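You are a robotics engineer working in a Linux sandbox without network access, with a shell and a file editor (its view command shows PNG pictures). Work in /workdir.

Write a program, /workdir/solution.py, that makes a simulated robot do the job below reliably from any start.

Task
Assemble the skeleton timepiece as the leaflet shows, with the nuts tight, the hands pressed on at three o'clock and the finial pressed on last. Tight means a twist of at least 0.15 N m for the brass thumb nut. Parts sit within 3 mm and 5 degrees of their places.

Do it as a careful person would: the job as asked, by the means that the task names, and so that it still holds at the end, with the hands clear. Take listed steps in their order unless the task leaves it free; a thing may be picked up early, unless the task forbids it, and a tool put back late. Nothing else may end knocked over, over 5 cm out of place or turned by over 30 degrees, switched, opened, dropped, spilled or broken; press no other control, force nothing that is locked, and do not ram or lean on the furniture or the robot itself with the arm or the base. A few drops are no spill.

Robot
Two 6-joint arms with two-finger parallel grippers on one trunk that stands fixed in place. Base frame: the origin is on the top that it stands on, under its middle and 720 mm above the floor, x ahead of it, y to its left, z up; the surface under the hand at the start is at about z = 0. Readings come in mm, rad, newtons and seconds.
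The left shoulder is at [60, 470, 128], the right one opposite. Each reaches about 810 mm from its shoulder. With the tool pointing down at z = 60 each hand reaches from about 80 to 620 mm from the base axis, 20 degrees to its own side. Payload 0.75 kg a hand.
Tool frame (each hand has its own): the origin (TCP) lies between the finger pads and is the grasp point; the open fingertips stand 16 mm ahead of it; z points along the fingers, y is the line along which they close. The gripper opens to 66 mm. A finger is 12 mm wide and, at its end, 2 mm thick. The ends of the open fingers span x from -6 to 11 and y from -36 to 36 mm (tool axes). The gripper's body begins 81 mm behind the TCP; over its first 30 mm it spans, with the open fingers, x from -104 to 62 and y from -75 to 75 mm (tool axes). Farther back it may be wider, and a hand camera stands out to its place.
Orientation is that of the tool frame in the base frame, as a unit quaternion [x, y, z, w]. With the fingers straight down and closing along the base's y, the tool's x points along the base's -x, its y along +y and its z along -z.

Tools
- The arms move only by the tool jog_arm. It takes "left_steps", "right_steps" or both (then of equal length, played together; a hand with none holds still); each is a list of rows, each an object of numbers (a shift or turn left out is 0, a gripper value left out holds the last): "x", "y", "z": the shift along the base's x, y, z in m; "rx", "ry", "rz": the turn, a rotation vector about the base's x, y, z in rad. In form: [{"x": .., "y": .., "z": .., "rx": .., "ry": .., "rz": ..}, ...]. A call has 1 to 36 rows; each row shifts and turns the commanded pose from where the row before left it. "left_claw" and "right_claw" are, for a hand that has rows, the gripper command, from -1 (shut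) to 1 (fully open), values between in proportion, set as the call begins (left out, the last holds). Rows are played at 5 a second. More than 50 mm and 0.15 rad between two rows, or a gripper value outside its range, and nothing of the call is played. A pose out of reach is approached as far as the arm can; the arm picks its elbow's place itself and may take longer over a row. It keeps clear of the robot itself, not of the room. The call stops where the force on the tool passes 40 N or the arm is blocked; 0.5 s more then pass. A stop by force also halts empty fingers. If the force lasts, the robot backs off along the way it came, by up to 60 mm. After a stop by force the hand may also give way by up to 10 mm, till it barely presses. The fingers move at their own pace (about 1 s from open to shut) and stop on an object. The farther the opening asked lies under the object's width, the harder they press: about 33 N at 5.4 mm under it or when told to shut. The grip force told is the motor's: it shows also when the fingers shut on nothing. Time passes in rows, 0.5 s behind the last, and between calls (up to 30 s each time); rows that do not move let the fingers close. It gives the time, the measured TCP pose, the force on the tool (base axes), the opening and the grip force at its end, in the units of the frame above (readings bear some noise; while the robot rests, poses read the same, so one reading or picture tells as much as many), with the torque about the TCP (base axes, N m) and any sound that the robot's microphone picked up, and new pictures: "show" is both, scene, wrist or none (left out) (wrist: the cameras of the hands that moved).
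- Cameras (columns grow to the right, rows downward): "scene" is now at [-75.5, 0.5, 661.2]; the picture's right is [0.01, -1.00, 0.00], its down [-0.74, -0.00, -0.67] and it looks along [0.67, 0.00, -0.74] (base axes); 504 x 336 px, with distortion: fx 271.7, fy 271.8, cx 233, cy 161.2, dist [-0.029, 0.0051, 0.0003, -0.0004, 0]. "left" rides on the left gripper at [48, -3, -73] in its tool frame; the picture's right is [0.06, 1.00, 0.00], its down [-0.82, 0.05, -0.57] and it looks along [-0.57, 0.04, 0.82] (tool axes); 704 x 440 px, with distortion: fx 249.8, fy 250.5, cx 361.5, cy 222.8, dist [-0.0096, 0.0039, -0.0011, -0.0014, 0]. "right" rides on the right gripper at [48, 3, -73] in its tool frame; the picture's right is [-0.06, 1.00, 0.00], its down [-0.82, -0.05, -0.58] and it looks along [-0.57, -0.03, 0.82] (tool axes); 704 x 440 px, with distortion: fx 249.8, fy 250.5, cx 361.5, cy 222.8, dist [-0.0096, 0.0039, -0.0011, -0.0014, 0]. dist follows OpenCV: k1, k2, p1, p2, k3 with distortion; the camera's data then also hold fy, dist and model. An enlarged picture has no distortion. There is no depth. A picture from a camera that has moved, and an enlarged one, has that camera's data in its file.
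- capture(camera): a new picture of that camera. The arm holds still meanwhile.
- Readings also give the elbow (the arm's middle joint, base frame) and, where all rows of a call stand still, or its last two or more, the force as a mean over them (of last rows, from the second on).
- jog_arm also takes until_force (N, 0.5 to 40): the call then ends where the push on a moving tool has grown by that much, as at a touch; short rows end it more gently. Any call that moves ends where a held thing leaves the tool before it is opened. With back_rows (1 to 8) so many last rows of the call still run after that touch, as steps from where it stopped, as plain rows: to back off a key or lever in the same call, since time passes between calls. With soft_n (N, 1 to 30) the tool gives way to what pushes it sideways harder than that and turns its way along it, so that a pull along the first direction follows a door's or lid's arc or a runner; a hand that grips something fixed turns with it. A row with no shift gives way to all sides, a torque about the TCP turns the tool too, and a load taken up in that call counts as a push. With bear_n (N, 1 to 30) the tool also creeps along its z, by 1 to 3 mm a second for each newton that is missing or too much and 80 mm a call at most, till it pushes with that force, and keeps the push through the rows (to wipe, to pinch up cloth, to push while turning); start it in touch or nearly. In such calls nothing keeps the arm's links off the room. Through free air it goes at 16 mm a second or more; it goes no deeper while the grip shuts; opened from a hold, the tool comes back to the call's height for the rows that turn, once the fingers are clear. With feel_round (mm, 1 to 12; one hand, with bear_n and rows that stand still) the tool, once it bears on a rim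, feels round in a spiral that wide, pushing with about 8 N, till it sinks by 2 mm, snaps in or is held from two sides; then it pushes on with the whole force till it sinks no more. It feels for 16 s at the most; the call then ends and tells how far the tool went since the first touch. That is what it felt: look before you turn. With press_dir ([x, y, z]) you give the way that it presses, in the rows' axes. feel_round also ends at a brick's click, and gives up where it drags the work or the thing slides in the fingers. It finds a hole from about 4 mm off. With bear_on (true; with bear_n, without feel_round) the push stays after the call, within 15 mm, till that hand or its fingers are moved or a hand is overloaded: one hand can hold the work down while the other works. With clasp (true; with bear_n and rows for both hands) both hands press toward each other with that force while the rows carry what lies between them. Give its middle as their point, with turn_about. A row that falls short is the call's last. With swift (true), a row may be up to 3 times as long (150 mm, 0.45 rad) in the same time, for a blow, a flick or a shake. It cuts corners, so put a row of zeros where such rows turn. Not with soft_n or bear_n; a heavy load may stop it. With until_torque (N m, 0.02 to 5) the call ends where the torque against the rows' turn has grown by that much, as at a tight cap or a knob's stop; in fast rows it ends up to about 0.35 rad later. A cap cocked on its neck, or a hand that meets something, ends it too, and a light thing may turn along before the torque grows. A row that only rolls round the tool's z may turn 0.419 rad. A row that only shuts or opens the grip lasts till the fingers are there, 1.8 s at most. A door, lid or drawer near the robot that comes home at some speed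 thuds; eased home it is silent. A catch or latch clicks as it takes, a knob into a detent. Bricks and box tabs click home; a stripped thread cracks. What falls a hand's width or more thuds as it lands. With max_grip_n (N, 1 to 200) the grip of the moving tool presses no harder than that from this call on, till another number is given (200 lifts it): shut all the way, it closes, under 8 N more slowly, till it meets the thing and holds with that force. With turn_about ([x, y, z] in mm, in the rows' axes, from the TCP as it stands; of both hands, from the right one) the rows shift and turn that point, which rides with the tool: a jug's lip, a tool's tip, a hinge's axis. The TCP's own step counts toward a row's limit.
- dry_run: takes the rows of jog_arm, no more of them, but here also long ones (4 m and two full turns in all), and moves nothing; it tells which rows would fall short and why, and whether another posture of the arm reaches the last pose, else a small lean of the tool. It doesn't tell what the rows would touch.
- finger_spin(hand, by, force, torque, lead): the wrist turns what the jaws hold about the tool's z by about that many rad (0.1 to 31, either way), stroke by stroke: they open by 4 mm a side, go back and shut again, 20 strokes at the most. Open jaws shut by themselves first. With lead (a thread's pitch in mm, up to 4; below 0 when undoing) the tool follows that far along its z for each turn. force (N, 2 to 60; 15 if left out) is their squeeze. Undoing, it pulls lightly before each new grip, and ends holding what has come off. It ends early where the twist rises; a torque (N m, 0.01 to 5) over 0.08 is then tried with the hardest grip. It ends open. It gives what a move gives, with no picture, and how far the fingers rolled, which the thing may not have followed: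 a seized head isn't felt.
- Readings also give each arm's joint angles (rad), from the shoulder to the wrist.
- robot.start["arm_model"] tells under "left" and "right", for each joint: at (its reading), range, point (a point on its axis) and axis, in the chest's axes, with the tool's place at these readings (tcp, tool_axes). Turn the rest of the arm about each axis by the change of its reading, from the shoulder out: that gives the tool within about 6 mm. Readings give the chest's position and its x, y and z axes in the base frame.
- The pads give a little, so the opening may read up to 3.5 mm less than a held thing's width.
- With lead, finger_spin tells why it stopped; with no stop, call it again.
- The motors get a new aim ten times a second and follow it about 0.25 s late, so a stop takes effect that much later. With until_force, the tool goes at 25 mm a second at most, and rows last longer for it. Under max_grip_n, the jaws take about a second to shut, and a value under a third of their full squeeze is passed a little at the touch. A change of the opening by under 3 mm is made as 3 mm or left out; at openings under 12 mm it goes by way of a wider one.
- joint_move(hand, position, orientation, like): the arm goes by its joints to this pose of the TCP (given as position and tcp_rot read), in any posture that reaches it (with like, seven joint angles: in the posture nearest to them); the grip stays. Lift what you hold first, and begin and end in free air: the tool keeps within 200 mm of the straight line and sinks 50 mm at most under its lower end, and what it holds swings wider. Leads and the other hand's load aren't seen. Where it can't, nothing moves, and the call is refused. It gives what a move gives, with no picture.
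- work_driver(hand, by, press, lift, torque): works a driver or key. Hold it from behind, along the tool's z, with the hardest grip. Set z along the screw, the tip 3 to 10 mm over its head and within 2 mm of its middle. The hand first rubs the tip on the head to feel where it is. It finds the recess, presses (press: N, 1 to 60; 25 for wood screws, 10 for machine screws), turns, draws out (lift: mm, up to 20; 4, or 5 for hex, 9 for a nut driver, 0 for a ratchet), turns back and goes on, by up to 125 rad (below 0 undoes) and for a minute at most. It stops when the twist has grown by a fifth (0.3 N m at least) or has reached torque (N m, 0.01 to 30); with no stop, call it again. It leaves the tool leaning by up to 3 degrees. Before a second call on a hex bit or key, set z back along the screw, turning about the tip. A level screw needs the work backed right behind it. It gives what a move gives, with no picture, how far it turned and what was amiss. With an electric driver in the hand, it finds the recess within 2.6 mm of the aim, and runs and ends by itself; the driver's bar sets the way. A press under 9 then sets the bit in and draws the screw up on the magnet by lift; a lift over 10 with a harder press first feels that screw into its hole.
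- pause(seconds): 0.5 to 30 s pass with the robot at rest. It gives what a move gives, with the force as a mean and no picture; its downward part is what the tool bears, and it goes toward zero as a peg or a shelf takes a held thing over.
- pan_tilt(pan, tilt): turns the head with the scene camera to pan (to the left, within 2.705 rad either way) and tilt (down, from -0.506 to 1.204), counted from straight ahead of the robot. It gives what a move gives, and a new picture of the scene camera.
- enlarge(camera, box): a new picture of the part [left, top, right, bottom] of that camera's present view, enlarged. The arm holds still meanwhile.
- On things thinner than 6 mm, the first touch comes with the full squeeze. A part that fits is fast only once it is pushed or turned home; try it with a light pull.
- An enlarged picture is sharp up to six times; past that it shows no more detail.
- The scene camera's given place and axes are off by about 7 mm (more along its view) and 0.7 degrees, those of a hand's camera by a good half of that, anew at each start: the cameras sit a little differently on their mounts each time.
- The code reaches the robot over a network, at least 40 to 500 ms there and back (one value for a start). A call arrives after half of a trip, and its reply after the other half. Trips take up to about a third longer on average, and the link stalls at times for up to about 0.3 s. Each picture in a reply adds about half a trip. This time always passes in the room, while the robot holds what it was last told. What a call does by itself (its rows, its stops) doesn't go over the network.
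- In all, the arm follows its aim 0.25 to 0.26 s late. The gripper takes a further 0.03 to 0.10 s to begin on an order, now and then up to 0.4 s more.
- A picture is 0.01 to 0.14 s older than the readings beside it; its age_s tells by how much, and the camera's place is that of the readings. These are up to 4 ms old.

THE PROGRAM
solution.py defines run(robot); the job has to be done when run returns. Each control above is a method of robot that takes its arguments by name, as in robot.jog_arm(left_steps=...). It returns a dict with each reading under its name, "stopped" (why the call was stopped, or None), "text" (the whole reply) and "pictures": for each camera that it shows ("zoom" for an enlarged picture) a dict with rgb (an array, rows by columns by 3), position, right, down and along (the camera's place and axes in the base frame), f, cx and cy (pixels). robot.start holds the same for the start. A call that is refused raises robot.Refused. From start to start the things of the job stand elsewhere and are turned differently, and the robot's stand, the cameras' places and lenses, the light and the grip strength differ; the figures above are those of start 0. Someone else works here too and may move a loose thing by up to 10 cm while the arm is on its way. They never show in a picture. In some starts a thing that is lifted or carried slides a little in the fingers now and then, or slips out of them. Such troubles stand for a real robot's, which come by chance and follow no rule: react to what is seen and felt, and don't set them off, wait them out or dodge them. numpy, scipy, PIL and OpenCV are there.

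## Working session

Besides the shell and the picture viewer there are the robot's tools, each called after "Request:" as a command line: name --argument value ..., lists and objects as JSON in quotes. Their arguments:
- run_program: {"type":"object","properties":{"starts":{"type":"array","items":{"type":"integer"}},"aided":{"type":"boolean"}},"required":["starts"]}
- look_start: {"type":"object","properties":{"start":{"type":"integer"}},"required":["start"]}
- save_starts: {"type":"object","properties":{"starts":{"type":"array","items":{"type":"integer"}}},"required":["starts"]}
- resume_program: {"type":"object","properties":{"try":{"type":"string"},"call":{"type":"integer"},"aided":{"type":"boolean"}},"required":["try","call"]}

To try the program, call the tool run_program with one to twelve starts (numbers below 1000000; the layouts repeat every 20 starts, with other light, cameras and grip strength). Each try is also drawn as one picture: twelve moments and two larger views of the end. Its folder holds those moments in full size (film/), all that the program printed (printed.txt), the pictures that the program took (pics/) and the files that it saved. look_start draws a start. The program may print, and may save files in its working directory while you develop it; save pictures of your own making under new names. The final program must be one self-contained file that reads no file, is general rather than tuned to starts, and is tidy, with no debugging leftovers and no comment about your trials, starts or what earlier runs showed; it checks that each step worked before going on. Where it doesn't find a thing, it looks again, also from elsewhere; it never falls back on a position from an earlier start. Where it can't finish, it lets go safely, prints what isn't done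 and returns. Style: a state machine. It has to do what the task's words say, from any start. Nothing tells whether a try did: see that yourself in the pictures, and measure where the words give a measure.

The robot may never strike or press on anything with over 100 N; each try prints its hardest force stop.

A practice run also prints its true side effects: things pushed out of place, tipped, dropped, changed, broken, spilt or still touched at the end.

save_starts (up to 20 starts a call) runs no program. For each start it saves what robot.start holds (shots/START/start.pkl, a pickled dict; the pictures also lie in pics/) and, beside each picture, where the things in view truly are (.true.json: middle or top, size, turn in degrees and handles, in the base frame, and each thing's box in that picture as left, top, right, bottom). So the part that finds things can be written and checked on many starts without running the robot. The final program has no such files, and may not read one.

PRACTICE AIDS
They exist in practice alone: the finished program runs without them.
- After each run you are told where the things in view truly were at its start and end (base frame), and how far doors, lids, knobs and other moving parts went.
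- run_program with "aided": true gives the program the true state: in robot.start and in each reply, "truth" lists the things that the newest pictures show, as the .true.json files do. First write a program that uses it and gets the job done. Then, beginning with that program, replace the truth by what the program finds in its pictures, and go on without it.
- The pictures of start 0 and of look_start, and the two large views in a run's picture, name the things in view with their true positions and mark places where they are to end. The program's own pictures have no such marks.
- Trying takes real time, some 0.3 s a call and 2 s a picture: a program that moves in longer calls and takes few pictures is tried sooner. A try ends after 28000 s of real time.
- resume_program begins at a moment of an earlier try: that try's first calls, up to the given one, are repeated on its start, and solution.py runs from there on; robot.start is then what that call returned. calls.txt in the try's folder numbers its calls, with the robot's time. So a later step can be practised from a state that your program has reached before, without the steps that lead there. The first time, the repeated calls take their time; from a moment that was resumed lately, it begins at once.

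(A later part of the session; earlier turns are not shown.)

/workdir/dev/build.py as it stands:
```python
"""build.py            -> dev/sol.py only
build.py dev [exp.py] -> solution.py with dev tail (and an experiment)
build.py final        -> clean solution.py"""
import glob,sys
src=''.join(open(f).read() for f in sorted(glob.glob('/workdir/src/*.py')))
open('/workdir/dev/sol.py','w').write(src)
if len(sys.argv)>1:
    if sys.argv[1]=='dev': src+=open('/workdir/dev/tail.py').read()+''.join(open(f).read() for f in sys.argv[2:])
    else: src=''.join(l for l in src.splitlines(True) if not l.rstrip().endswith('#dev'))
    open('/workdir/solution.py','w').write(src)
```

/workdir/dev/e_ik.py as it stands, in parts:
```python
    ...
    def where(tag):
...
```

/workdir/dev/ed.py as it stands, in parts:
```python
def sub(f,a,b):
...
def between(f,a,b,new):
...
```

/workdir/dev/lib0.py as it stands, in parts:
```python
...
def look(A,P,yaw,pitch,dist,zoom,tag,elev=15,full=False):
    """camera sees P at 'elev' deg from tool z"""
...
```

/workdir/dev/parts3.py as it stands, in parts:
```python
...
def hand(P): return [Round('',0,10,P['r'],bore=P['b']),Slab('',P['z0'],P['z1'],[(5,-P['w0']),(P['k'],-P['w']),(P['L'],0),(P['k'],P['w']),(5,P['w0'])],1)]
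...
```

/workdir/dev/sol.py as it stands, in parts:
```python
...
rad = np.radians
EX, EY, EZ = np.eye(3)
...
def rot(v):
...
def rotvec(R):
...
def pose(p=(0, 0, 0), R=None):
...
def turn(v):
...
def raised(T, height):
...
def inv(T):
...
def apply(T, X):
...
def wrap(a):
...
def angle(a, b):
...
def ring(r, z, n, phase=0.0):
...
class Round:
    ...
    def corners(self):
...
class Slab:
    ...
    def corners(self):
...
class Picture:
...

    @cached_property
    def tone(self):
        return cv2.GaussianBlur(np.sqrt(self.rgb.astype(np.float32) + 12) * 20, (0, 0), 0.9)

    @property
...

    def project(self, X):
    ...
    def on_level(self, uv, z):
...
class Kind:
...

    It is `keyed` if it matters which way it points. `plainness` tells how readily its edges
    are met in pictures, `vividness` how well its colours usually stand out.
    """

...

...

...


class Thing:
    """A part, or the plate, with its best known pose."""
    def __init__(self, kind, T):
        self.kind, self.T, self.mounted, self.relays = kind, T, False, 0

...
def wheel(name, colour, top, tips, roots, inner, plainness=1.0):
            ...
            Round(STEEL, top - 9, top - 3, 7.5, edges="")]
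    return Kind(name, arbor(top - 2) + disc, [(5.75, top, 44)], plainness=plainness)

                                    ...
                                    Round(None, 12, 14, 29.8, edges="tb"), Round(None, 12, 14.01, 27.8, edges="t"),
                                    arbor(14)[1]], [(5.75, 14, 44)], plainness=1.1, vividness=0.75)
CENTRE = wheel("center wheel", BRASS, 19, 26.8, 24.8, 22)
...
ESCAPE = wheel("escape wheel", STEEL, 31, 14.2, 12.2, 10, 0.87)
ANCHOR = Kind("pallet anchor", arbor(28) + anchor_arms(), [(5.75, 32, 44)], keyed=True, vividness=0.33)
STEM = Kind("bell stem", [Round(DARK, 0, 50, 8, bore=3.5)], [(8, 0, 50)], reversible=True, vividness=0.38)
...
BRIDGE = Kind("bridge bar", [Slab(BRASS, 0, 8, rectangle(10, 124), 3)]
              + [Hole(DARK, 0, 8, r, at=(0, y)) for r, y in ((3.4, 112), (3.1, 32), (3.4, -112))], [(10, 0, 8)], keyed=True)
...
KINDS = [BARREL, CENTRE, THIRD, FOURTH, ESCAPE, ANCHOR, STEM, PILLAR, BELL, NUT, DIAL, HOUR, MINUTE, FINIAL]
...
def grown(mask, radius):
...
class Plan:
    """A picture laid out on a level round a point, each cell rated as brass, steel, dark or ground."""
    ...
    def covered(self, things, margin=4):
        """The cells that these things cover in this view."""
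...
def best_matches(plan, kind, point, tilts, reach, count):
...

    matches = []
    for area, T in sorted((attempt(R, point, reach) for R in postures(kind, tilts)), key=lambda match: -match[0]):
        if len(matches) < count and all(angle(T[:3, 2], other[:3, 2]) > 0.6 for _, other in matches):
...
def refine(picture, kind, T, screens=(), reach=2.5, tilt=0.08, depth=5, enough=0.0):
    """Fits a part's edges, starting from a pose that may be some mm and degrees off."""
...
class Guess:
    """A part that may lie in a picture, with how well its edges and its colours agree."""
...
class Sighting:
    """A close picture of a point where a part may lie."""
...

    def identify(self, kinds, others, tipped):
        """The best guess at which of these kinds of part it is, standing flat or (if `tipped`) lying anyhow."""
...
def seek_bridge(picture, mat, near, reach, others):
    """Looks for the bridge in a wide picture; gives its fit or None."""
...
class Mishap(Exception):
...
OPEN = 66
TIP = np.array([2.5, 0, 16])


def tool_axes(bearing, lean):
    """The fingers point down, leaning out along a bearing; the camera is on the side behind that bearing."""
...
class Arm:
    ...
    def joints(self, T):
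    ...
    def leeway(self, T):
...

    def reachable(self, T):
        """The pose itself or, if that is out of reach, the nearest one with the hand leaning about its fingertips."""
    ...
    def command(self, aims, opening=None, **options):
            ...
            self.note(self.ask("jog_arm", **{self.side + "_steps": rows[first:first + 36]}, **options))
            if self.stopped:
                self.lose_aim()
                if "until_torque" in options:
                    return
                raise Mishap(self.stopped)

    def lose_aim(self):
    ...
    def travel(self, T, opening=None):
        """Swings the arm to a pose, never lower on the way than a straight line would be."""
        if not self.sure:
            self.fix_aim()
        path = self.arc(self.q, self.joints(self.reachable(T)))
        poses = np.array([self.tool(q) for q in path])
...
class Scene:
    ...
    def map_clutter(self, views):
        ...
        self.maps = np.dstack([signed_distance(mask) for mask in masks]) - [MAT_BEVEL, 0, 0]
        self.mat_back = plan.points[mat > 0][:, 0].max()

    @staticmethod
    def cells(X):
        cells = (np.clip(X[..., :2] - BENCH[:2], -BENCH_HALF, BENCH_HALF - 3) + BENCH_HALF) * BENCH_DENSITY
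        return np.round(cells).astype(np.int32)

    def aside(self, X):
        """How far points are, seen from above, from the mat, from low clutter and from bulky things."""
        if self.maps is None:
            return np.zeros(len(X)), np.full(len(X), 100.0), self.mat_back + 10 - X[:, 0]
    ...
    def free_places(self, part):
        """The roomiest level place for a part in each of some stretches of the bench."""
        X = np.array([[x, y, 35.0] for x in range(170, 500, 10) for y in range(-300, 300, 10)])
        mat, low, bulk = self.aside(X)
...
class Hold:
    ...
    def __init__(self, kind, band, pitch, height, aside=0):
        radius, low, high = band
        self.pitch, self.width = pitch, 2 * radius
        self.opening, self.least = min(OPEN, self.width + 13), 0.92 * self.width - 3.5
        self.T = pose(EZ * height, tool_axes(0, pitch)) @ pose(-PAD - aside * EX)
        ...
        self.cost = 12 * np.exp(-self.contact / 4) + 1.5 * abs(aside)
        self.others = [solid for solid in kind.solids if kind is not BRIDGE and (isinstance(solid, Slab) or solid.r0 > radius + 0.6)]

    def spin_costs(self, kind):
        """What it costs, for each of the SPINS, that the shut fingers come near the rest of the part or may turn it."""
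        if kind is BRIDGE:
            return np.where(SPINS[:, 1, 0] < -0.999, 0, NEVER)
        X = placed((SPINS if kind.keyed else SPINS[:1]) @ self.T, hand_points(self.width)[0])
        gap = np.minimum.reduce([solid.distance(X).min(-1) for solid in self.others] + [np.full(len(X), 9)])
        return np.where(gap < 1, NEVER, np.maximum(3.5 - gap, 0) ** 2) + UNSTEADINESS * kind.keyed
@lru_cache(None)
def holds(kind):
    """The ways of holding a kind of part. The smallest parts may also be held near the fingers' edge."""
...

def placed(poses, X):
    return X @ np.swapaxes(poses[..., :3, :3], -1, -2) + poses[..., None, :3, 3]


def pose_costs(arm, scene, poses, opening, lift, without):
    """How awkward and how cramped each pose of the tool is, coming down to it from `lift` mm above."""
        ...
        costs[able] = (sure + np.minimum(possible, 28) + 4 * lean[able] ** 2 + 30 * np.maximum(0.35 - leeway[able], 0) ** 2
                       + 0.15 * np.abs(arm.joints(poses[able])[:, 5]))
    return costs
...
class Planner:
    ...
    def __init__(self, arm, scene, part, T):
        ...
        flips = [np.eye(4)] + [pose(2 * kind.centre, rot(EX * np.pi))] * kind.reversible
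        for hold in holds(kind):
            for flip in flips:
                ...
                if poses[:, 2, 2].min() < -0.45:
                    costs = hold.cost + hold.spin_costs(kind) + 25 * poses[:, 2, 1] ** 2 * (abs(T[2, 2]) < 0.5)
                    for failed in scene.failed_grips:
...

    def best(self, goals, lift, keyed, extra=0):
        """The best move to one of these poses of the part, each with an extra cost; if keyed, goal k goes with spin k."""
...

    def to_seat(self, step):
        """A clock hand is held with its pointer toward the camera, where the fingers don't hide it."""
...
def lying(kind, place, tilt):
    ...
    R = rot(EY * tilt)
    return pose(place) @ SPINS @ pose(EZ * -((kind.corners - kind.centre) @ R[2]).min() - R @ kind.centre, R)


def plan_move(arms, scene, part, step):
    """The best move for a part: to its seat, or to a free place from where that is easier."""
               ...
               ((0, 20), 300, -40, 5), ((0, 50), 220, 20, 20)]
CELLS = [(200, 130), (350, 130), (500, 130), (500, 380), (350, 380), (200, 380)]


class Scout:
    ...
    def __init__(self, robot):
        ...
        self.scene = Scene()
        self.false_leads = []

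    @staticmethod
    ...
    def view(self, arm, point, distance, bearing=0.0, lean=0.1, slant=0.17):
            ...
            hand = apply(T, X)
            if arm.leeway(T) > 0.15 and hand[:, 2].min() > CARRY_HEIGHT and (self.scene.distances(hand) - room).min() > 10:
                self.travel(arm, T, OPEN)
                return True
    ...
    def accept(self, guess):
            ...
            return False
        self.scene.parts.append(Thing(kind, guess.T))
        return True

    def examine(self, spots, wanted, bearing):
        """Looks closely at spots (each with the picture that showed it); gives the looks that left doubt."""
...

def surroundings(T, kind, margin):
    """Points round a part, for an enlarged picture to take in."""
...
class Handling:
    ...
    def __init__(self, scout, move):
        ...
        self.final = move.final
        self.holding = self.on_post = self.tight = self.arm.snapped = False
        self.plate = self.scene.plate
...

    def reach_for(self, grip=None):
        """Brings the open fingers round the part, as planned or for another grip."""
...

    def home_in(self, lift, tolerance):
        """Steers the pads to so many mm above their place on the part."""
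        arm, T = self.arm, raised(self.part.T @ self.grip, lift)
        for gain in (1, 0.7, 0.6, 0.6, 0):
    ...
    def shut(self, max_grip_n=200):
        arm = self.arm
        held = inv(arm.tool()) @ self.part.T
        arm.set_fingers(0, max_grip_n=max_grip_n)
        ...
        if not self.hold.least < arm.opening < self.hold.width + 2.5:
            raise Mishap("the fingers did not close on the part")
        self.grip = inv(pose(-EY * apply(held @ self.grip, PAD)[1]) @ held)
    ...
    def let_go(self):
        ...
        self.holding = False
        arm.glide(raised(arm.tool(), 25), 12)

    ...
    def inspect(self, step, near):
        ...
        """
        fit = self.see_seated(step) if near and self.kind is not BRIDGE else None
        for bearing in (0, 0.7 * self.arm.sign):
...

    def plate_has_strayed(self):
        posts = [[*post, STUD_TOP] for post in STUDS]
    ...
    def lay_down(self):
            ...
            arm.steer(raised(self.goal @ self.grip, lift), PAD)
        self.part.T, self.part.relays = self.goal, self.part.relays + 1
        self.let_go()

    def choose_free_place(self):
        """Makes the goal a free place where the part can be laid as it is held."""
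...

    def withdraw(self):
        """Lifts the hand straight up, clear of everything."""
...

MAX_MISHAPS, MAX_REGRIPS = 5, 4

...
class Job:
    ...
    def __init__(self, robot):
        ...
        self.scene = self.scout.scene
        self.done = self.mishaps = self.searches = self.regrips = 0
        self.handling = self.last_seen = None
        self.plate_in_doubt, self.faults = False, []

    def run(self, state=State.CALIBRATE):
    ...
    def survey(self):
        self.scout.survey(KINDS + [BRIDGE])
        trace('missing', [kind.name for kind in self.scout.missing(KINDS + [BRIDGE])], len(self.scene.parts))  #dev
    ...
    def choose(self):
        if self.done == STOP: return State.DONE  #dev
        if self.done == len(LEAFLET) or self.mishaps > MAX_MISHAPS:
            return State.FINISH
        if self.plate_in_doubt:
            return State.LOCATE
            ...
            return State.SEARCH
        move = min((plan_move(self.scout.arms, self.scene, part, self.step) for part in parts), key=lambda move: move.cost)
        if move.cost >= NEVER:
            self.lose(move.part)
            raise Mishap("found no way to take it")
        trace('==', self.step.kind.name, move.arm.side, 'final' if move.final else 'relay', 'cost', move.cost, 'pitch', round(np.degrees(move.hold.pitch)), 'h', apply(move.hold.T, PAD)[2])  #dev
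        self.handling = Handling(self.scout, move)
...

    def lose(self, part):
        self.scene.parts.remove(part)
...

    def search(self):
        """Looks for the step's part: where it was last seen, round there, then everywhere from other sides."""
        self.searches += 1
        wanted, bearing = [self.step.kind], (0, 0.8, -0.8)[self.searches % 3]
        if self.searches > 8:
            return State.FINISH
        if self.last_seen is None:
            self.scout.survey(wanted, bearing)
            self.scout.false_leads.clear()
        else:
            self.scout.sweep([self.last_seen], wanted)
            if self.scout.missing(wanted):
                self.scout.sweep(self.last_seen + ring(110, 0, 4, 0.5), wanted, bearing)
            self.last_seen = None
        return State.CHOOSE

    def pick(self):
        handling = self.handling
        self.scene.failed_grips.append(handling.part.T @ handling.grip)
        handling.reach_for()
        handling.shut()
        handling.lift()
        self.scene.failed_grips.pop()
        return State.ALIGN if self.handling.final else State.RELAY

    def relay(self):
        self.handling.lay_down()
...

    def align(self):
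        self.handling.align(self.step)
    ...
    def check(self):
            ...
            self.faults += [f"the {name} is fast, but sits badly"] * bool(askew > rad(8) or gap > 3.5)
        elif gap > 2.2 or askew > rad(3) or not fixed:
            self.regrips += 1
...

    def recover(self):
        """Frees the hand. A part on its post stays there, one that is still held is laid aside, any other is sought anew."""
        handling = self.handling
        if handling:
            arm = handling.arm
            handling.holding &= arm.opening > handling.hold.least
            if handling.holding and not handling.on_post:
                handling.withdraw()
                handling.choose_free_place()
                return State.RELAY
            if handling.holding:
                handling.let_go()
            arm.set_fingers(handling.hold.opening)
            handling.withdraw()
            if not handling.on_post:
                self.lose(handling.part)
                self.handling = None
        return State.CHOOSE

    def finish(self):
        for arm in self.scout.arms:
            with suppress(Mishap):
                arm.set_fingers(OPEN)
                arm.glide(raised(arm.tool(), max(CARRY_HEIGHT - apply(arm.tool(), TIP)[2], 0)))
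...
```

```bash
cd /workdir && cp -r src /tmp/src_041 && cat src/a_geometry.py | sed -n 1,99p && sed -n 1,75p src/b_shapes.py
```

```text
"""Assembles the skeleton timepiece with two arms and their hand cameras.

Lengths are in mm and angles in rad; a pose is a 4 x 4 matrix in the base frame.
The program is a state machine (class Job, at the end of the file).
"""
from contextlib import suppress
from enum import Enum, auto
from functools import cached_property, lru_cache
from itertools import product

import cv2
import numpy as np
from scipy.spatial.transform import Rotation

cv2.setNumThreads(1)
rad = np.radians
EX, EY, EZ = np.eye(3)


# ---------------------------------------------------------------- geometry

def unit(v):
    v = np.asarray(v, float)
    return v / np.maximum(np.linalg.norm(v, axis=-1, keepdims=True), 1e-12)


def cross(a, b):
    a, b = np.asarray(a, float), np.asarray(b, float)
    return a[..., [1, 2, 0]] * b[..., [2, 0, 1]] - a[..., [2, 0, 1]] * b[..., [1, 2, 0]]


def rot(v):
    return cv2.Rodrigues(np.asarray(v, float))[0]


def rotvec(R):
    return Rotation.from_matrix(R[:3, :3]).as_rotvec()


def pose(p=(0, 0, 0), R=None):
    T = np.eye(4)
    T[:3, 3] = p
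    if R is not None:
        T[:3, :3] = R
    return T


def turn(v):
    return pose(R=rot(v))


def raised(T, height):
    return pose(EZ * height) @ T


def inv(T):
    return pose(-T[:3, :3].T @ T[:3, 3], T[:3, :3].T)


def apply(T, X):
    return np.asarray(X, float) @ T[:3, :3].T + T[:3, 3]


def square_up(M):
    u, _, v = np.linalg.svd(np.asarray(M, float))
    return u @ v


def wrap(a):
    return (a + np.pi) % (2 * np.pi) - np.pi


def angle(a, b):
    return float(np.arccos(np.clip(unit(a) @ unit(b), -1, 1)))


def heading(v):
    return float(np.arctan2(v[1], v[0]))


def swing(a, b):
    """The shortest rotation that takes direction a to direction b."""
    axis = cross(a, b)
    if np.linalg.norm(axis) < 1e-9:
        axis = cross(a, EX if abs(unit(a)[0]) < 0.9 else EY)
    return rot(unit(axis) * angle(a, b))


def moved(T, twist, pivot):
    """T turned about a pivot by twist[:3], then shifted by twist[3:]."""
    R = rot(twist[:3])
    return pose(R @ (T[:3, 3] - pivot) + pivot + twist[3:], R @ T[:3, :3])


def ring(r, z, n, phase=0.0):
    a = (np.arange(n) + phase) * 2 * np.pi / n
    return np.c_[r * np.cos(a), r * np.sin(a), np.full(n, float(z))]


# ------------------------------------------------------------------ shapes
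# A shape is a list of solids. Each solid tells where its edges lie as seen from
# an eye (points and tangents), which points it hides, and how far points are from it.

BRASS, STEEL, DARK, GROUND = range(4)


def outside(aside, z, z0, z1):
    """Signed distance from a prism, given the distance from its outline."""
    beyond = np.maximum(z0 - z, z - z1)
    return np.hypot(np.maximum(aside, 0), np.maximum(beyond, 0)) + np.minimum(np.maximum(aside, beyond), 0)


class Round:
    """A cylinder or cone on the z axis through `at`, with or without a bore."""

    def __init__(self, colour, z0, z1, r0, r1=None, bore=0.0, edges="tbwi", at=(0, 0)):
        self.colour, self.z0, self.z1, self.bore, self.use = colour, z0, z1, bore, edges
        self.r0, self.r1 = r0, r0 if r1 is None else r1
        self.at = np.array([at[0], at[1], 0.0])

    def edges(self, eye):
        """The edges named in `use`: top rim, bottom rim, wall outline, inner rims."""
        eye = eye - self.at
        circles = [(self.r1, self.z1)] * ("t" in self.use) + [(self.r0, self.z0)] * ("b" in self.use)
        if self.bore and "i" in self.use:
            circles += [(self.bore, self.z1 if eye[2] > self.z0 else self.z0)]
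        found = []
        for r, z in circles:
            X = ring(r, z, int(np.clip(3 * r + 16, 16, 64)), 0.3)
            found.append((X + self.at, unit(cross(EZ, X))))
        slope = (self.r1 - self.r0) / (self.z1 - self.z0)
        cosine = (self.r0 + slope * (eye[2] - self.z0)) / max(np.hypot(eye[0], eye[1]), 1e-6)
        if "w" in self.use and abs(cosine) < 0.98:
            n = int(np.clip((self.z1 - self.z0) / 1.5, 2, 14))
            s = (np.arange(n)[:, None] + 0.5) / n
            for side in (-1, 1):
                a = heading(eye) + side * np.arccos(cosine)
                out = np.array([np.cos(a), np.sin(a), 0])
                A, B = out * self.r0 + EZ * self.z0, out * self.r1 + EZ * self.z1
                found.append((A + s * (B - A) + self.at, np.tile(side * unit(B - A), (n, 1))))
        return found

    def hides(self, X, eye, margin):
        X, d = X - self.at, eye - X
        dz = np.where(np.abs(d[:, 2]) < 1e-6, 1e-6, d[:, 2])
        ta, tb = (self.z0 - margin - X[:, 2]) / dz, (self.z1 + margin - X[:, 2]) / dz
        lo, hi = np.maximum(np.minimum(ta, tb), 0), np.minimum(np.maximum(ta, tb), 1)
        slope = (self.r1 - self.r0) / (self.z1 - self.z0)
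        r, dr = self.r0 + margin + slope * (X[:, 2] - self.z0), slope * dz
        a = d[:, 0] ** 2 + d[:, 1] ** 2 - dr ** 2
        b = X[:, 0] * d[:, 0] + X[:, 1] * d[:, 1] - r * dr
        t = np.stack([lo, hi, np.clip(-b / np.where(a > 1e-9, a, 1e-9), lo, hi)])
        rho = np.hypot(X[:, 0] + t * d[:, 0], X[:, 1] + t * d[:, 1])
        return (lo < hi) & (rho < r + t * dr).any(0) & (rho[:2].max(0) > self.bore - margin)

    def distance(self, X):
        z = X[..., 2]
        r = np.interp(z, [self.z0, self.z1], [self.r0, self.r1])
        return outside(np.hypot(X[..., 0] - self.at[0], X[..., 1] - self.at[1]) - r, z, self.z0, self.z1)

    def corners(self):
        return np.vstack([ring(self.r0, self.z0, 20), ring(self.r1, self.z1, 20)]) + self.at


class Hole(Round):
    """A bore through another solid: its upper rim, and as much of its lower rim as shows through it."""

    def edges(self, eye):
        top, bottom = (ring(self.r0, z, 28, 0.3) for z in (self.z1, self.z0))
        tangents, eye = unit(cross(EZ, top)), eye - self.at
        bottom = bottom + (eye - bottom) * (self.z1 - self.z0) / max(eye[2] - self.z0, 1)
        shown = np.hypot(bottom[:, 0], bottom[:, 1]) < self.r0 - 0.3
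        return [(top + self.at, tangents), (bottom[shown] + self.at, tangents[shown])]
```

```bash
cd /workdir && cat > /tmp/e2.py <<'EOF'
import sys; sys.path.insert(0,'/workdir/dev')
from ed import *
# parts
between('d_parts.py', '''    are met in pictures, `vividness`''', '''class Thing:''', '''    are met in pictures, `vividness` how well its colours usually stand out. `balance` is the
    height of its centre of mass, if that is not about half way up.
    """

    def __init__(self, name, solids, bands=(), keyed=False, reversible=False, plainness=1.0, vividness=0.55, balance=None):
        self.name, self.solids, self.bands = name, solids, bands
        self.keyed, self.reversible, self.plainness, self.vividness = keyed, reversible, plainness, vividness
        self.corners = np.vstack([solid.corners() for solid in solids])
        self.core = np.vstack([solid.corners() for solid in solids if type(solid) is Round] or [self.corners])
        self.height = self.corners[:, 2].max()
        self.centre = EZ * (self.height + self.corners[:, 2].min()) / 2
        self.balance = self.centre if balance is None else EZ * balance
        self.radius = np.linalg.norm(self.corners - self.centre, axis=1).max()
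        self.sprawling = any(np.hypot(*self.corners.T[:2]).max() > 1.5 * band[0] for band in bands)
        self.lumps = [solid.corners() for solid in solids] if self.radius > 100 else [self.corners]
        self.painted = [(solid, solid.corners()) for solid in solids if solid.colour is not None]

    def distance(self, X):
        return np.minimum.reduce([solid.distance(X) for solid in self.solids])

    def ways_to_lay(self):
        """Tilts at which the part may be let go on a level, each with the tilt at which it comes to rest, and its fall."""
        degrees = np.arange(181)
        height = -(np.c_[np.sin(rad(degrees)), 0 * degrees, np.cos(rad(degrees))] @ (self.core - self.balance).T).min(1)
        near = np.clip(degrees[:, None] + np.arange(-3, 4), 0, 180)
        rest = near[degrees, height[near].argmin(1)]
        for _ in range(6):
            rest = rest[rest]
        return [(rad(i), rad(rest[i]), height[i] - height[rest[i]]) for i in degrees
                if rest[i] == i or i % 15 == 0 and i - 8 > rest[i] == rest[min(i + 10, 180)]]


''')
sub('d_parts.py','self.kind, self.T, self.mounted, self.relays = kind, T, False, 0','self.kind, self.T, self.mounted = kind, T, False')
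sub('d_parts.py','[(5.75, top, 44)], plainness=plainness)','[(5.75, top, 44), (5.75, 0, top - 9)], plainness=plainness)')
sub('d_parts.py','[(5.75, 14, 44)], plainness=1.1, vividness=0.75)','[(5.75, 14, 44), (25, 0, 12)], plainness=1.1, vividness=0.75, balance=9)')
sub('d_parts.py','[(5.75, 32, 44)], keyed=True','[(5.75, 32, 44), (5.75, 0, 28)], keyed=True')
# arm
sub('f_arm.py','''            if self.stopped:
                self.lose_aim()
                if "until_torque" in options:
                    return
                raise Mishap(self.stopped)
''','''            if self.stopped or "out of reach" in self.text:
                self.lose_aim()
                if self.stopped and "until_torque" in options:
                    return
                raise Mishap(self.stopped or "the arm fell short of its way")
''')
sub('f_arm.py','''        if not self.sure:
            self.fix_aim()
        path''','''        if np.abs(self.aim - self.q).max() > 0.06:
            trace('!! aim lost', self.aim - self.q)  #dev
            self.lose_aim()
        if not self.sure:
            self.fix_aim()
        path''')
sub('f_arm.py','''    def reachable(self, T):''','''    def crowding(self, T):
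        """By how many mm the hand comes too near the robot's trunk or the arm's own foot, at a pose or an array of poses."""
        X = placed(T, HULL)
        trunk, foot = np.hypot(X[..., 0], X[..., 1]) - HULL_ROOM, np.linalg.norm(X - self.shoulder * [1, 1, 0], axis=-1)
        return np.maximum(np.maximum(95 - trunk, 160 - foot).max(-1), 0)

    def reachable(self, T):''')
sub('f_arm.py','''TIP = np.array([2.5, 0, 16])
''','''TIP = np.array([2.5, 0, 16])
HULL = np.array([TIP] + [(x, y, -81) for x in (-104, 62) for y in (-75, 0, 75)] + [(0, 0, -140), (0, 0, -200)])
HULL_ROOM = np.array([20] + [0] * 6 + [40, 40])
''')
sub('i_grasp.py','''def placed(poses, X):
    return X @ np.swapaxes(poses[..., :3, :3], -1, -2) + poses[..., None, :3, 3]


''','')
sub('a_geometry.py','''def square_up(M):''','''def placed(poses, X):
    return X @ np.swapaxes(poses[..., :3, :3], -1, -2) + poses[..., None, :3, 3]


def square_up(M):''')
# scene
sub('h_scene.py','''        self.mat_back = plan.points[mat > 0][:, 0].max()
''','''        self.mat_back = plan.points[mat > 0][:, 0].max()

    def add(self, part):
        """Notes a part. What was taken for clutter in its place is the part itself."""
        self.parts.append(part)
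        if self.maps is not None:
            footprint = np.zeros(self.maps.shape[:2], np.uint8)
            cv2.fillConvexPoly(footprint, cv2.convexHull(self.cells(apply(part.T, part.kind.corners))), 1)
            self.maps[..., 1] = signed_distance((self.maps[..., 1] < 0) & ~grown(footprint, 7 * BENCH_DENSITY))
''')
sub('h_scene.py','range(170, 500, 10)','range(190, 500, 10)')
# grasp
sub('i_grasp.py','''        X = placed((SPINS if kind.keyed else SPINS[:1]) @ self.T, hand_points(self.width)[0])
''','''        fingers = np.vstack([hand_points(self.width)[0], hand_points(self.opening)[0]])
        X = placed((SPINS if kind.keyed else SPINS[:1]) @ self.T, fingers)
''')
sub('i_grasp.py','that the shut fingers come near','that the fingers come near')
between('i_grasp.py','def holds(kind):','def pose_costs','''def holds(kind, upright):
    """The ways of holding a kind of part. One that is tiny or tipped over may also be held near the fingers' edge."""
    found = []
    for band in kind.bands[:1] if upright else kind.bands:
        radius, low, high = band
        heights = np.linspace(low + 1, high - 1, int(np.clip((high - low) / 2.2, 4, 7 if upright else 5)))
        asides = (0, -2.2, 2.2) if kind.height < 15 and radius < 7 or not upright else (0,)
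        found += [Hold(kind, band, *way) for way in product(rad(np.arange(-170, 181, 10)), heights, asides)]
    return [hold for hold in found if hold.contact >= 3 and hold.spin_costs.min() < NEVER]


''')
sub('i_grasp.py','''        self.pitch, self.width = pitch, 2 * radius
''','''        self.kind, self.pitch, self.width = kind, pitch, 2 * radius
''')
sub('i_grasp.py','''        self.others = [solid for solid in kind.solids if kind is not BRIDGE and (isinstance(solid, Slab) or solid.r0 > radius + 0.6)]

    def spin_costs(self, kind):
''','''
    @cached_property
    def spin_costs(self):
''')
sub('i_grasp.py','''        if kind is BRIDGE:
            return np.where(SPINS[:, 1, 0] < -0.999, 0, NEVER)
''','''        kind = self.kind
        if kind is BRIDGE:
            return np.where(SPINS[:, 1, 0] < -0.999, 0, NEVER)
        others = [solid for solid in kind.solids if isinstance(solid, Slab) or solid.r0 > self.width / 2 + 0.6]
''')
sub('i_grasp.py','for solid in self.others]','for solid in others]')
sub('i_grasp.py','''+ 0.15 * np.abs(arm.joints(poses[able])[:, 5]))''','''+ 0.15 * np.abs(arm.joints(poses[able])[:, 5]) + 0.02 * arm.crowding(poses[able]) ** 2)''')
sub('i_grasp.py','for hold in holds(kind):','for hold in holds(kind, bool(T[2, 2] > 0.94 or kind.reversible and T[2, 2] < -0.94)):')
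sub('i_grasp.py','hold.spin_costs(kind) +','hold.spin_costs +')
between('i_grasp.py','    def best(self, goals','    def to_seat','''    def best(self, goals, lift, keyed, spin_costs=0, limit=NEVER):
        """The best move to one of these poses of the part, if it costs less than a limit; if keyed, goal k goes with spin k."""
        best = Move(NEVER, self.arm, self.part)
        for hold, flip, picks in self.picks:
            if picks.min() >= min(best.cost, limit):
                break
            picks = picks + spin_costs
            puts = pose_costs(self.arm, self.scene, goals @ hold.T, min(OPEN, hold.width + 8), lift, self.part)
            i, j = ((picks + puts).argmin(),) * 2 if keyed else (picks.argmin(), puts.argmin())
            if picks[i] + puts[j] < best.cost:
                best = Move(picks[i] + puts[j], self.arm, self.part, hold, flip, SPINS[i] @ hold.T, goals[j] @ inv(SPINS[i]))
        return best

''')
sub('i_grasp.py','EZ * -((kind.corners - kind.centre) @ R[2]).min() - R @ kind.centre, R)','EZ * -((kind.core - kind.centre) @ R[2]).min() - R @ kind.centre, R)')
between('i_grasp.py','def plan_move(',None,'''def cheapest(moves):
    return min(moves, key=lambda move: move.cost)


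def plan_move(arms, scene, part, step, relays):
    """The best move for a part: to its seat, or to a free place from where that is easier.

    There it is stood upright if possible, else turned part of the way. Each relay so far makes another less welcome.
    """
    kind, planners = part.kind, [Planner(arm, scene, part, part.T) for arm in arms]
    best = cheapest(planner.to_seat(step) for planner in planners)
    if best.cost < 14 or kind is BRIDGE:
        return best
    places, total = scene.free_places(part), best.cost - 8 - 3 * relays
    goals = [lying(kind, place, 0)[0] @ turn(rotvec(scene.plate.T @ step.seat)) @ SPINS for place in places]
    moves = [cheapest(planner.best(poses, 30, keyed, 0, total) for planner in planners) for poses in goals for keyed in {False, kind.keyed}]
    for move in sorted(moves, key=lambda move: move.cost):
        if move.cost < total - 2:
            onward = min(Planner(arm, scene, part, move.goal).to_seat(step).cost for arm in arms)
            if move.cost + onward < total:
                best, total = move, move.cost + onward
    now = np.arccos(abs(part.T[2, 2]) if kind.reversible else np.clip(part.T[2, 2], -1, 1))
    for (tilt, rest, fall), way in product(kind.ways_to_lay(), (1, -1)):
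        extra = 22 + 10 * rest + 1.2 * fall + (15 + 20 * relays) * (rest > now - 0.4)
        if 0 < tilt < now + 0.4 and places and extra < total - 8:
            goals, up = np.concatenate([lying(kind, place, way * tilt)[::2] for place in places]), rot(EY * way * tilt)[2]
            sticking_out = (kind.core @ up).min() - (kind.corners @ SPINS[:, :3, :3] @ up).min(1)
            move = cheapest(planner.best(goals, 30, False, 8 * np.maximum(sticking_out - 1, 0), total - extra) for planner in planners)
            if move.cost + extra < total:
                best, total = move, move.cost + extra
    return best


''')
# handling
between('k_handle.py','    def reach_for(','    def home_in','''    def backed(self, T, lift):
        """A pose of the tool, so many mm higher. From a tipped wheel it backs out along the fingers, to clear the disc."""
        return T @ pose(EZ * lift / min(T[2, 2], -0.45)) if self.kind.sprawling and abs(self.part.T[2, 2]) < 0.94 else raised(T, lift)

    def reach_for(self, grip=None):
        """Brings the open fingers round the part, as planned or for another grip."""
        arm, part = self.arm, self.part
        self.grip = self.planned_grip if grip is None else grip
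        tip = apply(part.T @ self.grip, TIP)[2]
        lift = apply(part.T, self.kind.corners)[:, 2].max() + 8 - tip
        self.scout.travel(arm, self.aloft(self.backed(part.T @ self.grip, lift)), self.hold.opening)
        for higher, reach in (max(80 - tip, 40) - lift, 14), (0, 4):
            arm.glide(raised(self.backed(part.T @ self.grip, lift), higher))
            if not self.find_part(reach):
                raise Mishap("it is not where it was")
        self.genuine = True
        for lift, tolerance in (lift - 3, 1.5), (2, 1.5), (0, 1.1):
            self.home_in(lift, tolerance)

''')
sub('k_handle.py','arm, T = self.arm, raised(self.part.T @ self.grip, lift)','arm, T = self.arm, self.backed(self.part.T @ self.grip, lift)')
sub('k_handle.py','self.holding = self.on_post = self.tight = self.arm.snapped = False','self.genuine = self.holding = self.on_post = self.tight = self.arm.snapped = False\n        self.origin = self.part.T')
sub('k_handle.py','''            raise Mishap("the fingers did not close on the part")''','''            self.genuine = False
            raise Mishap("the fingers did not close on the part")''')
sub('k_handle.py','''        arm = self.arm
        arm.follow(arm.line(arm.tool(), raised(arm.tool(), 30), 12)''','''        arm, self.origin = self.arm, self.part.T
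        arm.follow(arm.line(arm.tool(), raised(arm.tool(), 30), 12)''')
sub('k_handle.py','''        arm.glide(raised(arm.tool(), 25), 12)''','''        arm.glide(self.backed(arm.tool(), 25), 12)''')
sub('k_handle.py','''        self.part.T, self.part.relays = self.goal, self.part.relays + 1
''','''        self.part.T = self.goal
''')
between('k_handle.py','    def choose_free_place','    def withdraw','')
between('k_handle.py','        fit = self.see_seated(step) if near and','    def plate_has_strayed','''        looks = []
        for bearing in [None] * (near and self.kind is not BRIDGE) + [0, 0.7 * self.arm.sign]:
            if bearing is not None:
                self.withdraw()
                self.scout.view(self.arm, apply(self.goal, self.kind.centre), 215, bearing, rad(30), rad(20))
            fit = self.see_seated(step)
            error, support = inv(self.goal) @ fit.T, fit.support / self.kind.plainness
            looks.append((support - 0.15 * (error[2, 3] > SEATED), fit.T, error[2, 3], abs(rotvec(error)[2]) * self.kind.keyed))
            if support > 0.5 and (error[2, 3] < SEATED or bearing is not None or step.fixing != "SEAT"):
                break
        merit, self.part.T, gap, askew = max(looks, key=lambda look: look[0])
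        if merit < 0.33:
            self.on_post = False
            raise Mishap("the part is not seen on its post")
        return gap, askew

''')
sub('k_handle.py','''def surroundings(''','''SEATED = 2.2


def surroundings(''')
# scout
sub('j_scout.py','''        self.false_leads = []
''','''        self.false_leads, self.hunches, self.examined, self.last_seen = [], [], [], {}
''')
sub('j_scout.py','''            if arm.leeway(T) > 0.15 and hand[:, 2].min() > CARRY_HEIGHT and (self.scene.distances(hand) - room).min() > 10:
''','''            clear = hand[:, 2].min() > CARRY_HEIGHT and arm.crowding(T) < 10
            if clear and arm.leeway(T) > 0.15 and (self.scene.distances(hand) - room).min() > 10:
''')
sub('j_scout.py','''        self.scene.parts.append(Thing(kind, guess.T))
        return True
''','''        self.scene.add(Thing(kind, guess.T))
        return True

    def lose(self, part, place, genuine):
        """Forgets a part, which is to be sought again from some place."""
        self.scene.parts.remove(part)
        self.false_leads += [part] * (not genuine)
        if genuine or part.kind not in self.last_seen:
            self.last_seen[part.kind] = np.r_[place[:2], 20]
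''')
between('j_scout.py','    def examine(',None,'''    def close_look(self, point, bearing):
        arm = self.nearest_arm(point)
        return self.view(arm, point, 220, bearing, slant=0.45) and Sighting(arm.picture(point + ring(52, 0, 8)), arm.mat, point)

    def examine(self, spots, wanted, bearing):
        """Looks closely at spots (each with the picture that showed it); gives the looks that left doubt."""
        doubts = []
        for seen_in, point in spots:
            near = [other for other in self.examined if np.linalg.norm(point - other) < 12]
            near += [doubt for doubt in doubts if np.linalg.norm(point - doubt.point) < 24]
            if near or self.scene.accounts_for(seen_in, point) or not set(self.missing(wanted)) - {BRIDGE}:
                continue
            self.examined.append(point)
            sighting = self.close_look(point, bearing)
            while sighting and not self.scene.accounts_for(sighting.picture, point):
                guess = sighting.identify(KINDS, self.scene.things(), False)
                if not (guess and guess.trust > SURE and self.accept(guess)):
                    doubts.append(sighting)
                    break
        return doubts

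    def resolve(self, doubts, wanted, bearing):
        """Tries the missing kinds, in any posture, on close looks that showed no part standing flat.

        What seems to be there is looked at from another side, too.
        """
        for sighting in doubts:
            kinds = [kind for kind in self.missing(wanted) if kind is not BRIDGE]
            unknown = kinds and not self.scene.accounts_for(sighting.picture, sighting.point)
            guess = unknown and sighting.identify(kinds, self.scene.things(), True)
            if guess and guess.trust > 0.5:
                middle = apply(guess.T, guess.kind.centre)
                other = self.close_look(middle, wrap(bearing + 2 * np.sign(middle[1]) * -1))
                trust = other.weigh(guess, self.scene.things()) if other else guess.trust - 0.1
                trace('hunch', guess.kind.name, middle, np.degrees(angle(guess.T[:3, 2], EZ)), guess.trust, trust, _tr(_NAMES.get(guess.kind.name, guess.kind.name), middle))  #dev
                guess.trust = (guess.trust + trust) / 2
                if not (guess.trust > SURE and self.accept(guess)):
                    self.hunches.append(guess)

    def follow_hunches(self):
        """Makes do with doubtful sightings of parts that are still missing."""
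        for guess in sorted(self.hunches, key=lambda guess: -guess.trust):
            if guess.trust > 0.48 and self.missing([guess.kind]):
                self.accept(guess)

    def sweep(self, points, wanted, bearing=0.0, only_new=False):
        """Looks down on these points, then closely at what stands out there; gives the wide pictures."""
        views, doubts, faint = [], [], []
        for arm in self.arms:
            spots = []
            for point in points:
                if self.nearest_arm(point) is arm and self.view(arm, point, 330, bearing):
                    picture = arm.picture()
                    views.append((picture, arm.mat))
                    if BRIDGE in self.missing(wanted):
                        fit = seek_bridge(picture, arm.mat, pose(point), 200, self.scene.things())
                        if fit and fit.support > 0.6:
                            self.scene.add(Thing(BRIDGE, fit.T))
                    spots += [(strength, picture, picture.on_level(picture.project(spot), 24)[0])
                              for spot, strength in bench_plan(picture, arm.mat).spots(self.scene.things(), 385)
                              if not only_new or self.scene.aside(spot[None])[1] > 4]
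            doubts += self.examine([spot[1:] for spot in spots if spot[0] > 0.6], wanted, bearing)
            faint += [spot for spot in spots if spot[0] <= 0.6]
        self.resolve(doubts, wanted, bearing)
        faint = [spot[1:] for spot in sorted(faint, key=lambda spot: -spot[0]) if not self.scene.accounts_for(*spot[1:])]
        self.resolve(self.examine(faint[:2 + len(points) // 3], wanted, bearing), wanted, bearing)
        return views

    def survey(self):
        self.hunches, self.examined = [], []
        views = self.sweep(CELLS, KINDS + [BRIDGE])
        self.follow_hunches()
        self.scene.map_clutter(views)

    def search(self, kind, attempt):
        """Looks for a part where it was last seen, then ever farther from there.

        The first time, what lay there from the start is passed over; later it is all seen from other sides.
        """
        self.hunches, self.examined = [], []
        place, known = self.last_seen.get(kind), len(self.scene.parts)
        cells = CELLS if place is None else [place] + sorted(CELLS, key=lambda cell: np.linalg.norm(cell - place))
        for cell in cells:
            self.sweep([cell], [kind], (0, 0.8, -0.8)[attempt % 3], place is not None and attempt % 3 == 0)
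            if any(part.kind is kind for part in self.scene.parts[known:]):
                return True
        self.follow_hunches()
        return False


''')
sub('j_scout.py','''CELLS = [(200, 130), (350, 130), (500, 130), (500, 380), (350, 380), (200, 380)]
''','''CELLS = [np.array([x, side * y, 20.0]) for side in (1, -1)
         for x, y in [(200, 130), (350, 130), (500, 130), (500, 380), (350, 380), (200, 380)]]
SURE = 0.66
''')
sub('j_scout.py','wrap(bearing + 2 * np.sign(middle[1]) * -1)','bearing - 1.9 * np.sign(middle[1])')
# sighting
between('e_search.py','    def identify(self','        matches = []\n        for kind in kinds','''    def lay_out(self, others):
        """The picture's plan, and the other things that may hide some of it."""
        plan = Plan(self.picture, self.mat, self.point, 75, 1.25)
        others = [thing for thing in others if np.linalg.norm(thing.middle - self.point) < 70 + thing.kind.radius]
        plan.worth[plan.covered(others, 0)] *= 0.2
        return plan, [(thing.kind.solids, thing.T) for thing in others]

    def weigh(self, guess, others):
        """How far this picture bears out a guess made from another."""
        plan, screens = self.lay_out(others)
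        return Guess(plan, guess.kind, refine(self.picture, guess.kind, guess.T, screens, 7, 0.06).T, screens, 0.05).trust

    def identify(self, kinds, others, tipped):
        """The best guess at which of these kinds of part it is, standing flat or (if `tipped`) lying anyhow."""
        plan, screens = self.lay_out(others)
''')
# job
sub('z_job.py','MAX_MISHAPS, MAX_REGRIPS = 5, 4','MAX_MISHAPS, MAX_SEARCHES, MAX_RELAYS, MAX_REGRIPS = 8, 5, 8, 4')
sub('z_job.py','''        self.done = self.mishaps = self.searches = self.regrips = 0
        self.handling = self.last_seen = None
        self.plate_in_doubt, self.faults = False, []
''','''        self.done = self.mishaps = self.searches = self.relays = self.regrips = 0
        self.handling, self.plate_in_doubt, self.faults = None, False, []
''')
sub('z_job.py','self.scout.survey(KINDS + [BRIDGE])','self.scout.survey()')
sub('z_job.py','''self.mishaps > MAX_MISHAPS:
            return State.FINISH
        if self.plate''','''self.mishaps > MAX_MISHAPS or self.relays > MAX_RELAYS:
            return State.FINISH
        if self.plate''')
sub('z_job.py','''        move = min((plan_move(self.scout.arms, self.scene, part, self.step) for part in parts), key=lambda move: move.cost)
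        if move.cost >= NEVER:
            self.lose(move.part)
''','''        move = cheapest(plan_move(self.scout.arms, self.scene, part, self.step, self.relays) for part in parts)
        if move.cost >= NEVER:
            self.scout.lose(move.part, move.part.middle, False)
''')
sub('z_job.py',"""'h', apply(move.hold.T, PAD)[2])  #dev""","""'h', apply(move.hold.T, PAD)[2], 'from', move.part.middle, round(np.degrees(angle(move.part.T[:3, 2], EZ))), 'to', move.goal[:3, 3], round(np.degrees(angle(move.goal[:3, 2], EZ))))  #dev""")
between('z_job.py','    def lose(self, part):','    def align(self):','''    def search(self):
        if self.searches > MAX_SEARCHES:
            return State.FINISH
        if not self.scout.search(self.step.kind, self.searches):
            self.searches += 1
        return State.CHOOSE

    def pick(self):
        handling = self.handling
        self.scene.tried_grips.append(handling.part.T @ handling.grip)
        handling.reach_for()
        handling.shut()
        handling.lift()
        return State.ALIGN if handling.final else State.RELAY

    def relay(self):
        """Lays the part down. Unless it stands upright, it may have rolled, and is sought anew."""
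        handling, part = self.handling, self.handling.part
        handling.lay_down()
        handling.withdraw()
        if part.T[2, 2] < 0.99:
            self.scout.lose(part, part.middle, True)
        self.handling, self.relays = None, self.relays + 1
        return State.CHOOSE

''')
sub('z_job.py','elif gap > 2.2 or','elif gap > SEATED or')
sub('z_job.py','''        self.mishaps = self.searches = self.regrips = 0
        self.handling = self.last_seen = None
''','''        self.mishaps = self.searches = self.relays = self.regrips = 0
        self.handling, self.scene.tried_grips = None, []
''')
between('z_job.py','    def recover(self):','    def finish(self):','''    def recover(self):
        """Frees the hand. A part on its post stays there, one that is still held is put back, any other is sought anew."""
        handling = self.handling
        if handling:
            arm = handling.arm
            place = apply(arm.tool(), TIP) if handling.holding else handling.part.middle
            handling.holding &= arm.opening > handling.hold.least
            if handling.holding and not handling.on_post:
                handling.withdraw()
                handling.goal = handling.origin
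                return State.RELAY
            if handling.holding:
                handling.let_go()
            else:
                arm.set_fingers(handling.hold.opening)
                arm.glide(handling.backed(arm.tool(), 25))
            handling.withdraw()
            if not handling.on_post:
                self.scout.lose(handling.part, place, handling.genuine)
                self.handling = None
        return State.CHOOSE

''')
import subprocess; subprocess.run("sed -i 's/failed_grips/tried_grips/g; s/for failed in scene/for tried in scene/; s/poses - failed/poses - tried/' /workdir/src/*.py",shell=True)
EOF
python /tmp/e2.py && python dev/build.py && cd dev && python - <<'EOF'
from sol import *
for k in KINDS: print(k.name,k.sprawling,[(round(np.degrees(a)),round(np.degrees(b)),round(c,1)) for a,b,c in k.ways_to_lay()])
import time
for k in KINDS:
    t=time.time(); print(k.name,len(holds(k,True)),len(holds(k,False)),round(time.time()-t,1),end='; ')
EOF
```

```text
mainspring barrel True [(0, 0, np.float64(0.0)), (15, 0, np.float64(6.2)), (30, 0, np.float64(11.3)), (45, 0, np.float64(15.0)), (60, 0, np.float64(17.2)), (75, 0, np.float64(19.0)), (129, 129, np.float64(0.0)), (150, 129, np.float64(6.7)), (180, 180, np.float64(0.0))]
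center wheel True [(0, 0, np.float64(0.0)), (39, 39, np.float64(0.0)), (60, 39, np.float64(5.0)), (130, 130, np.float64(0.0)), (150, 130, np.float64(3.3)), (180, 180, np.float64(0.0))]
third wheel True [(0, 0, np.float64(0.0)), (51, 51, np.float64(0.0)), (60, 51, np.float64(1.9)), (75, 51, np.float64(3.9)), (90, 90, np.float64(0.0)), (129, 129, np.float64(0.0)), (150, 129, np.float64(3.6)), (180, 180, np.float64(0.0))]
fourth wheel True [(0, 0, np.float64(0.0)), (61, 61, np.float64(0.0)), (75, 61, np.float64(2.5)), (90, 61, np.float64(3.9)), (129, 129, np.float64(0.0)), (150, 129, np.float64(3.4)), (180, 180, np.float64(0.0))]
escape wheel True [(0, 0, np.float64(0.0)), (74, 74, np.float64(0.0)), (90, 74, np.float64(2.5)), (105, 74, np.float64(4.3)), (120, 74, np.float64(5.1)), (135, 74, np.float64(7.9)), (150, 74, np.float64(10.2)), (180, 180, np.float64(0.0))]
pallet anchor True [(0, 0, np.float64(0.0)), (90, 90, np.float64(0.0)), (105, 90, np.float64(5.5)), (120, 90, np.float64(10.2)), (135, 90, np.float64(13.9)), (150, 90, np.float64(16.2)), (180, 180, np.float64(0.0))]
bell stem False [(0, 0, np.float64(0.0)), (90, 90, np.float64(0.0)), (105, 90, np.float64(6.2)), (120, 90, np.float64(11.4)), (135, 90, np.float64(15.3)), (150, 90, np.float64(17.7)), (180, 180, np.float64(0.0))]
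brass pillar False [(0, 0, np.float64(0.0)), (90, 90, np.float64(0.0)), (105, 90, np.float64(5.5)), (120, 90, np.float64(10.0)), (135, 90, np.float64(13.3)), (180, 180, np.float64(0.0))]
steel bell False [(0, 0, np.float64(0.0)), (15, 0, np.float64(6.4)), (30, 0, np.float64(11.7)), (45, 0, np.float64(15.5)), (180, 180, np.float64(0.0))]
brass thumb nut False [(0, 0, np.float64(0.0)), (15, 0, np.float64(1.6)), (30, 0, np.float64(2.6)), (45, 0, np.float64(3.4)), (60, 0, np.float64(4.7)), (90, 90, np.float64(0.0)), (105, 90, np.float64(1.3)), (180, 180, np.float64(0.0))]
clock face False [(0, 0, np.float64(0.0)), (15, 0, np.float64(3.2)), (30, 0, np.float64(9.6)), (45, 0, np.float64(15.0)), (60, 0, np.float64(18.9)), (90, 90, np.float64(0.0)), (180, 180, np.float64(0.0))]
hour hand True [(0, 0, np.float64(0.0)), (15, 0, np.float64(1.4)), (30, 0, np.float64(2.4)), (90, 90, np.float64(0.0)), (105, 90, np.float64(1.1)), (180, 180, np.float64(0.0))]
minute hand True [(0, 0, np.float64(0.0)), (15, 0, np.float64(1.4)), (30, 0, np.float64(2.4)), (90, 90, np.float64(0.0)), (105, 90, np.float64(1.1)), (180, 180, np.float64(0.0))]
finial False [(0, 0, np.float64(0.0)), (15, 0, np.float64(1.5)), (30, 0, np.float64(2.4)), (90, 90, np.float64(0.0)), (105, 90, np.float64(0.4)), (167, 167, np.float64(0.0)), (180, 180, np.float64(0.0))]
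mainspring barrel 99 345 0.2; center wheel 101 292 0.2; third wheel 95 352 0.3; fourth wheel 78 370 0.3; escape wheel 44 397 0.2; pallet anchor 153 951 8.3; bell stem 252 540 0.1; brass pillar 106 210 0.1; steel bell 144 432 0.0; brass thumb nut 144 432 0.0; clock face 144 432 0.1; hour hand 432 432 1.7; minute hand 432 432 1.7; finial 432 432 0.1; 
```

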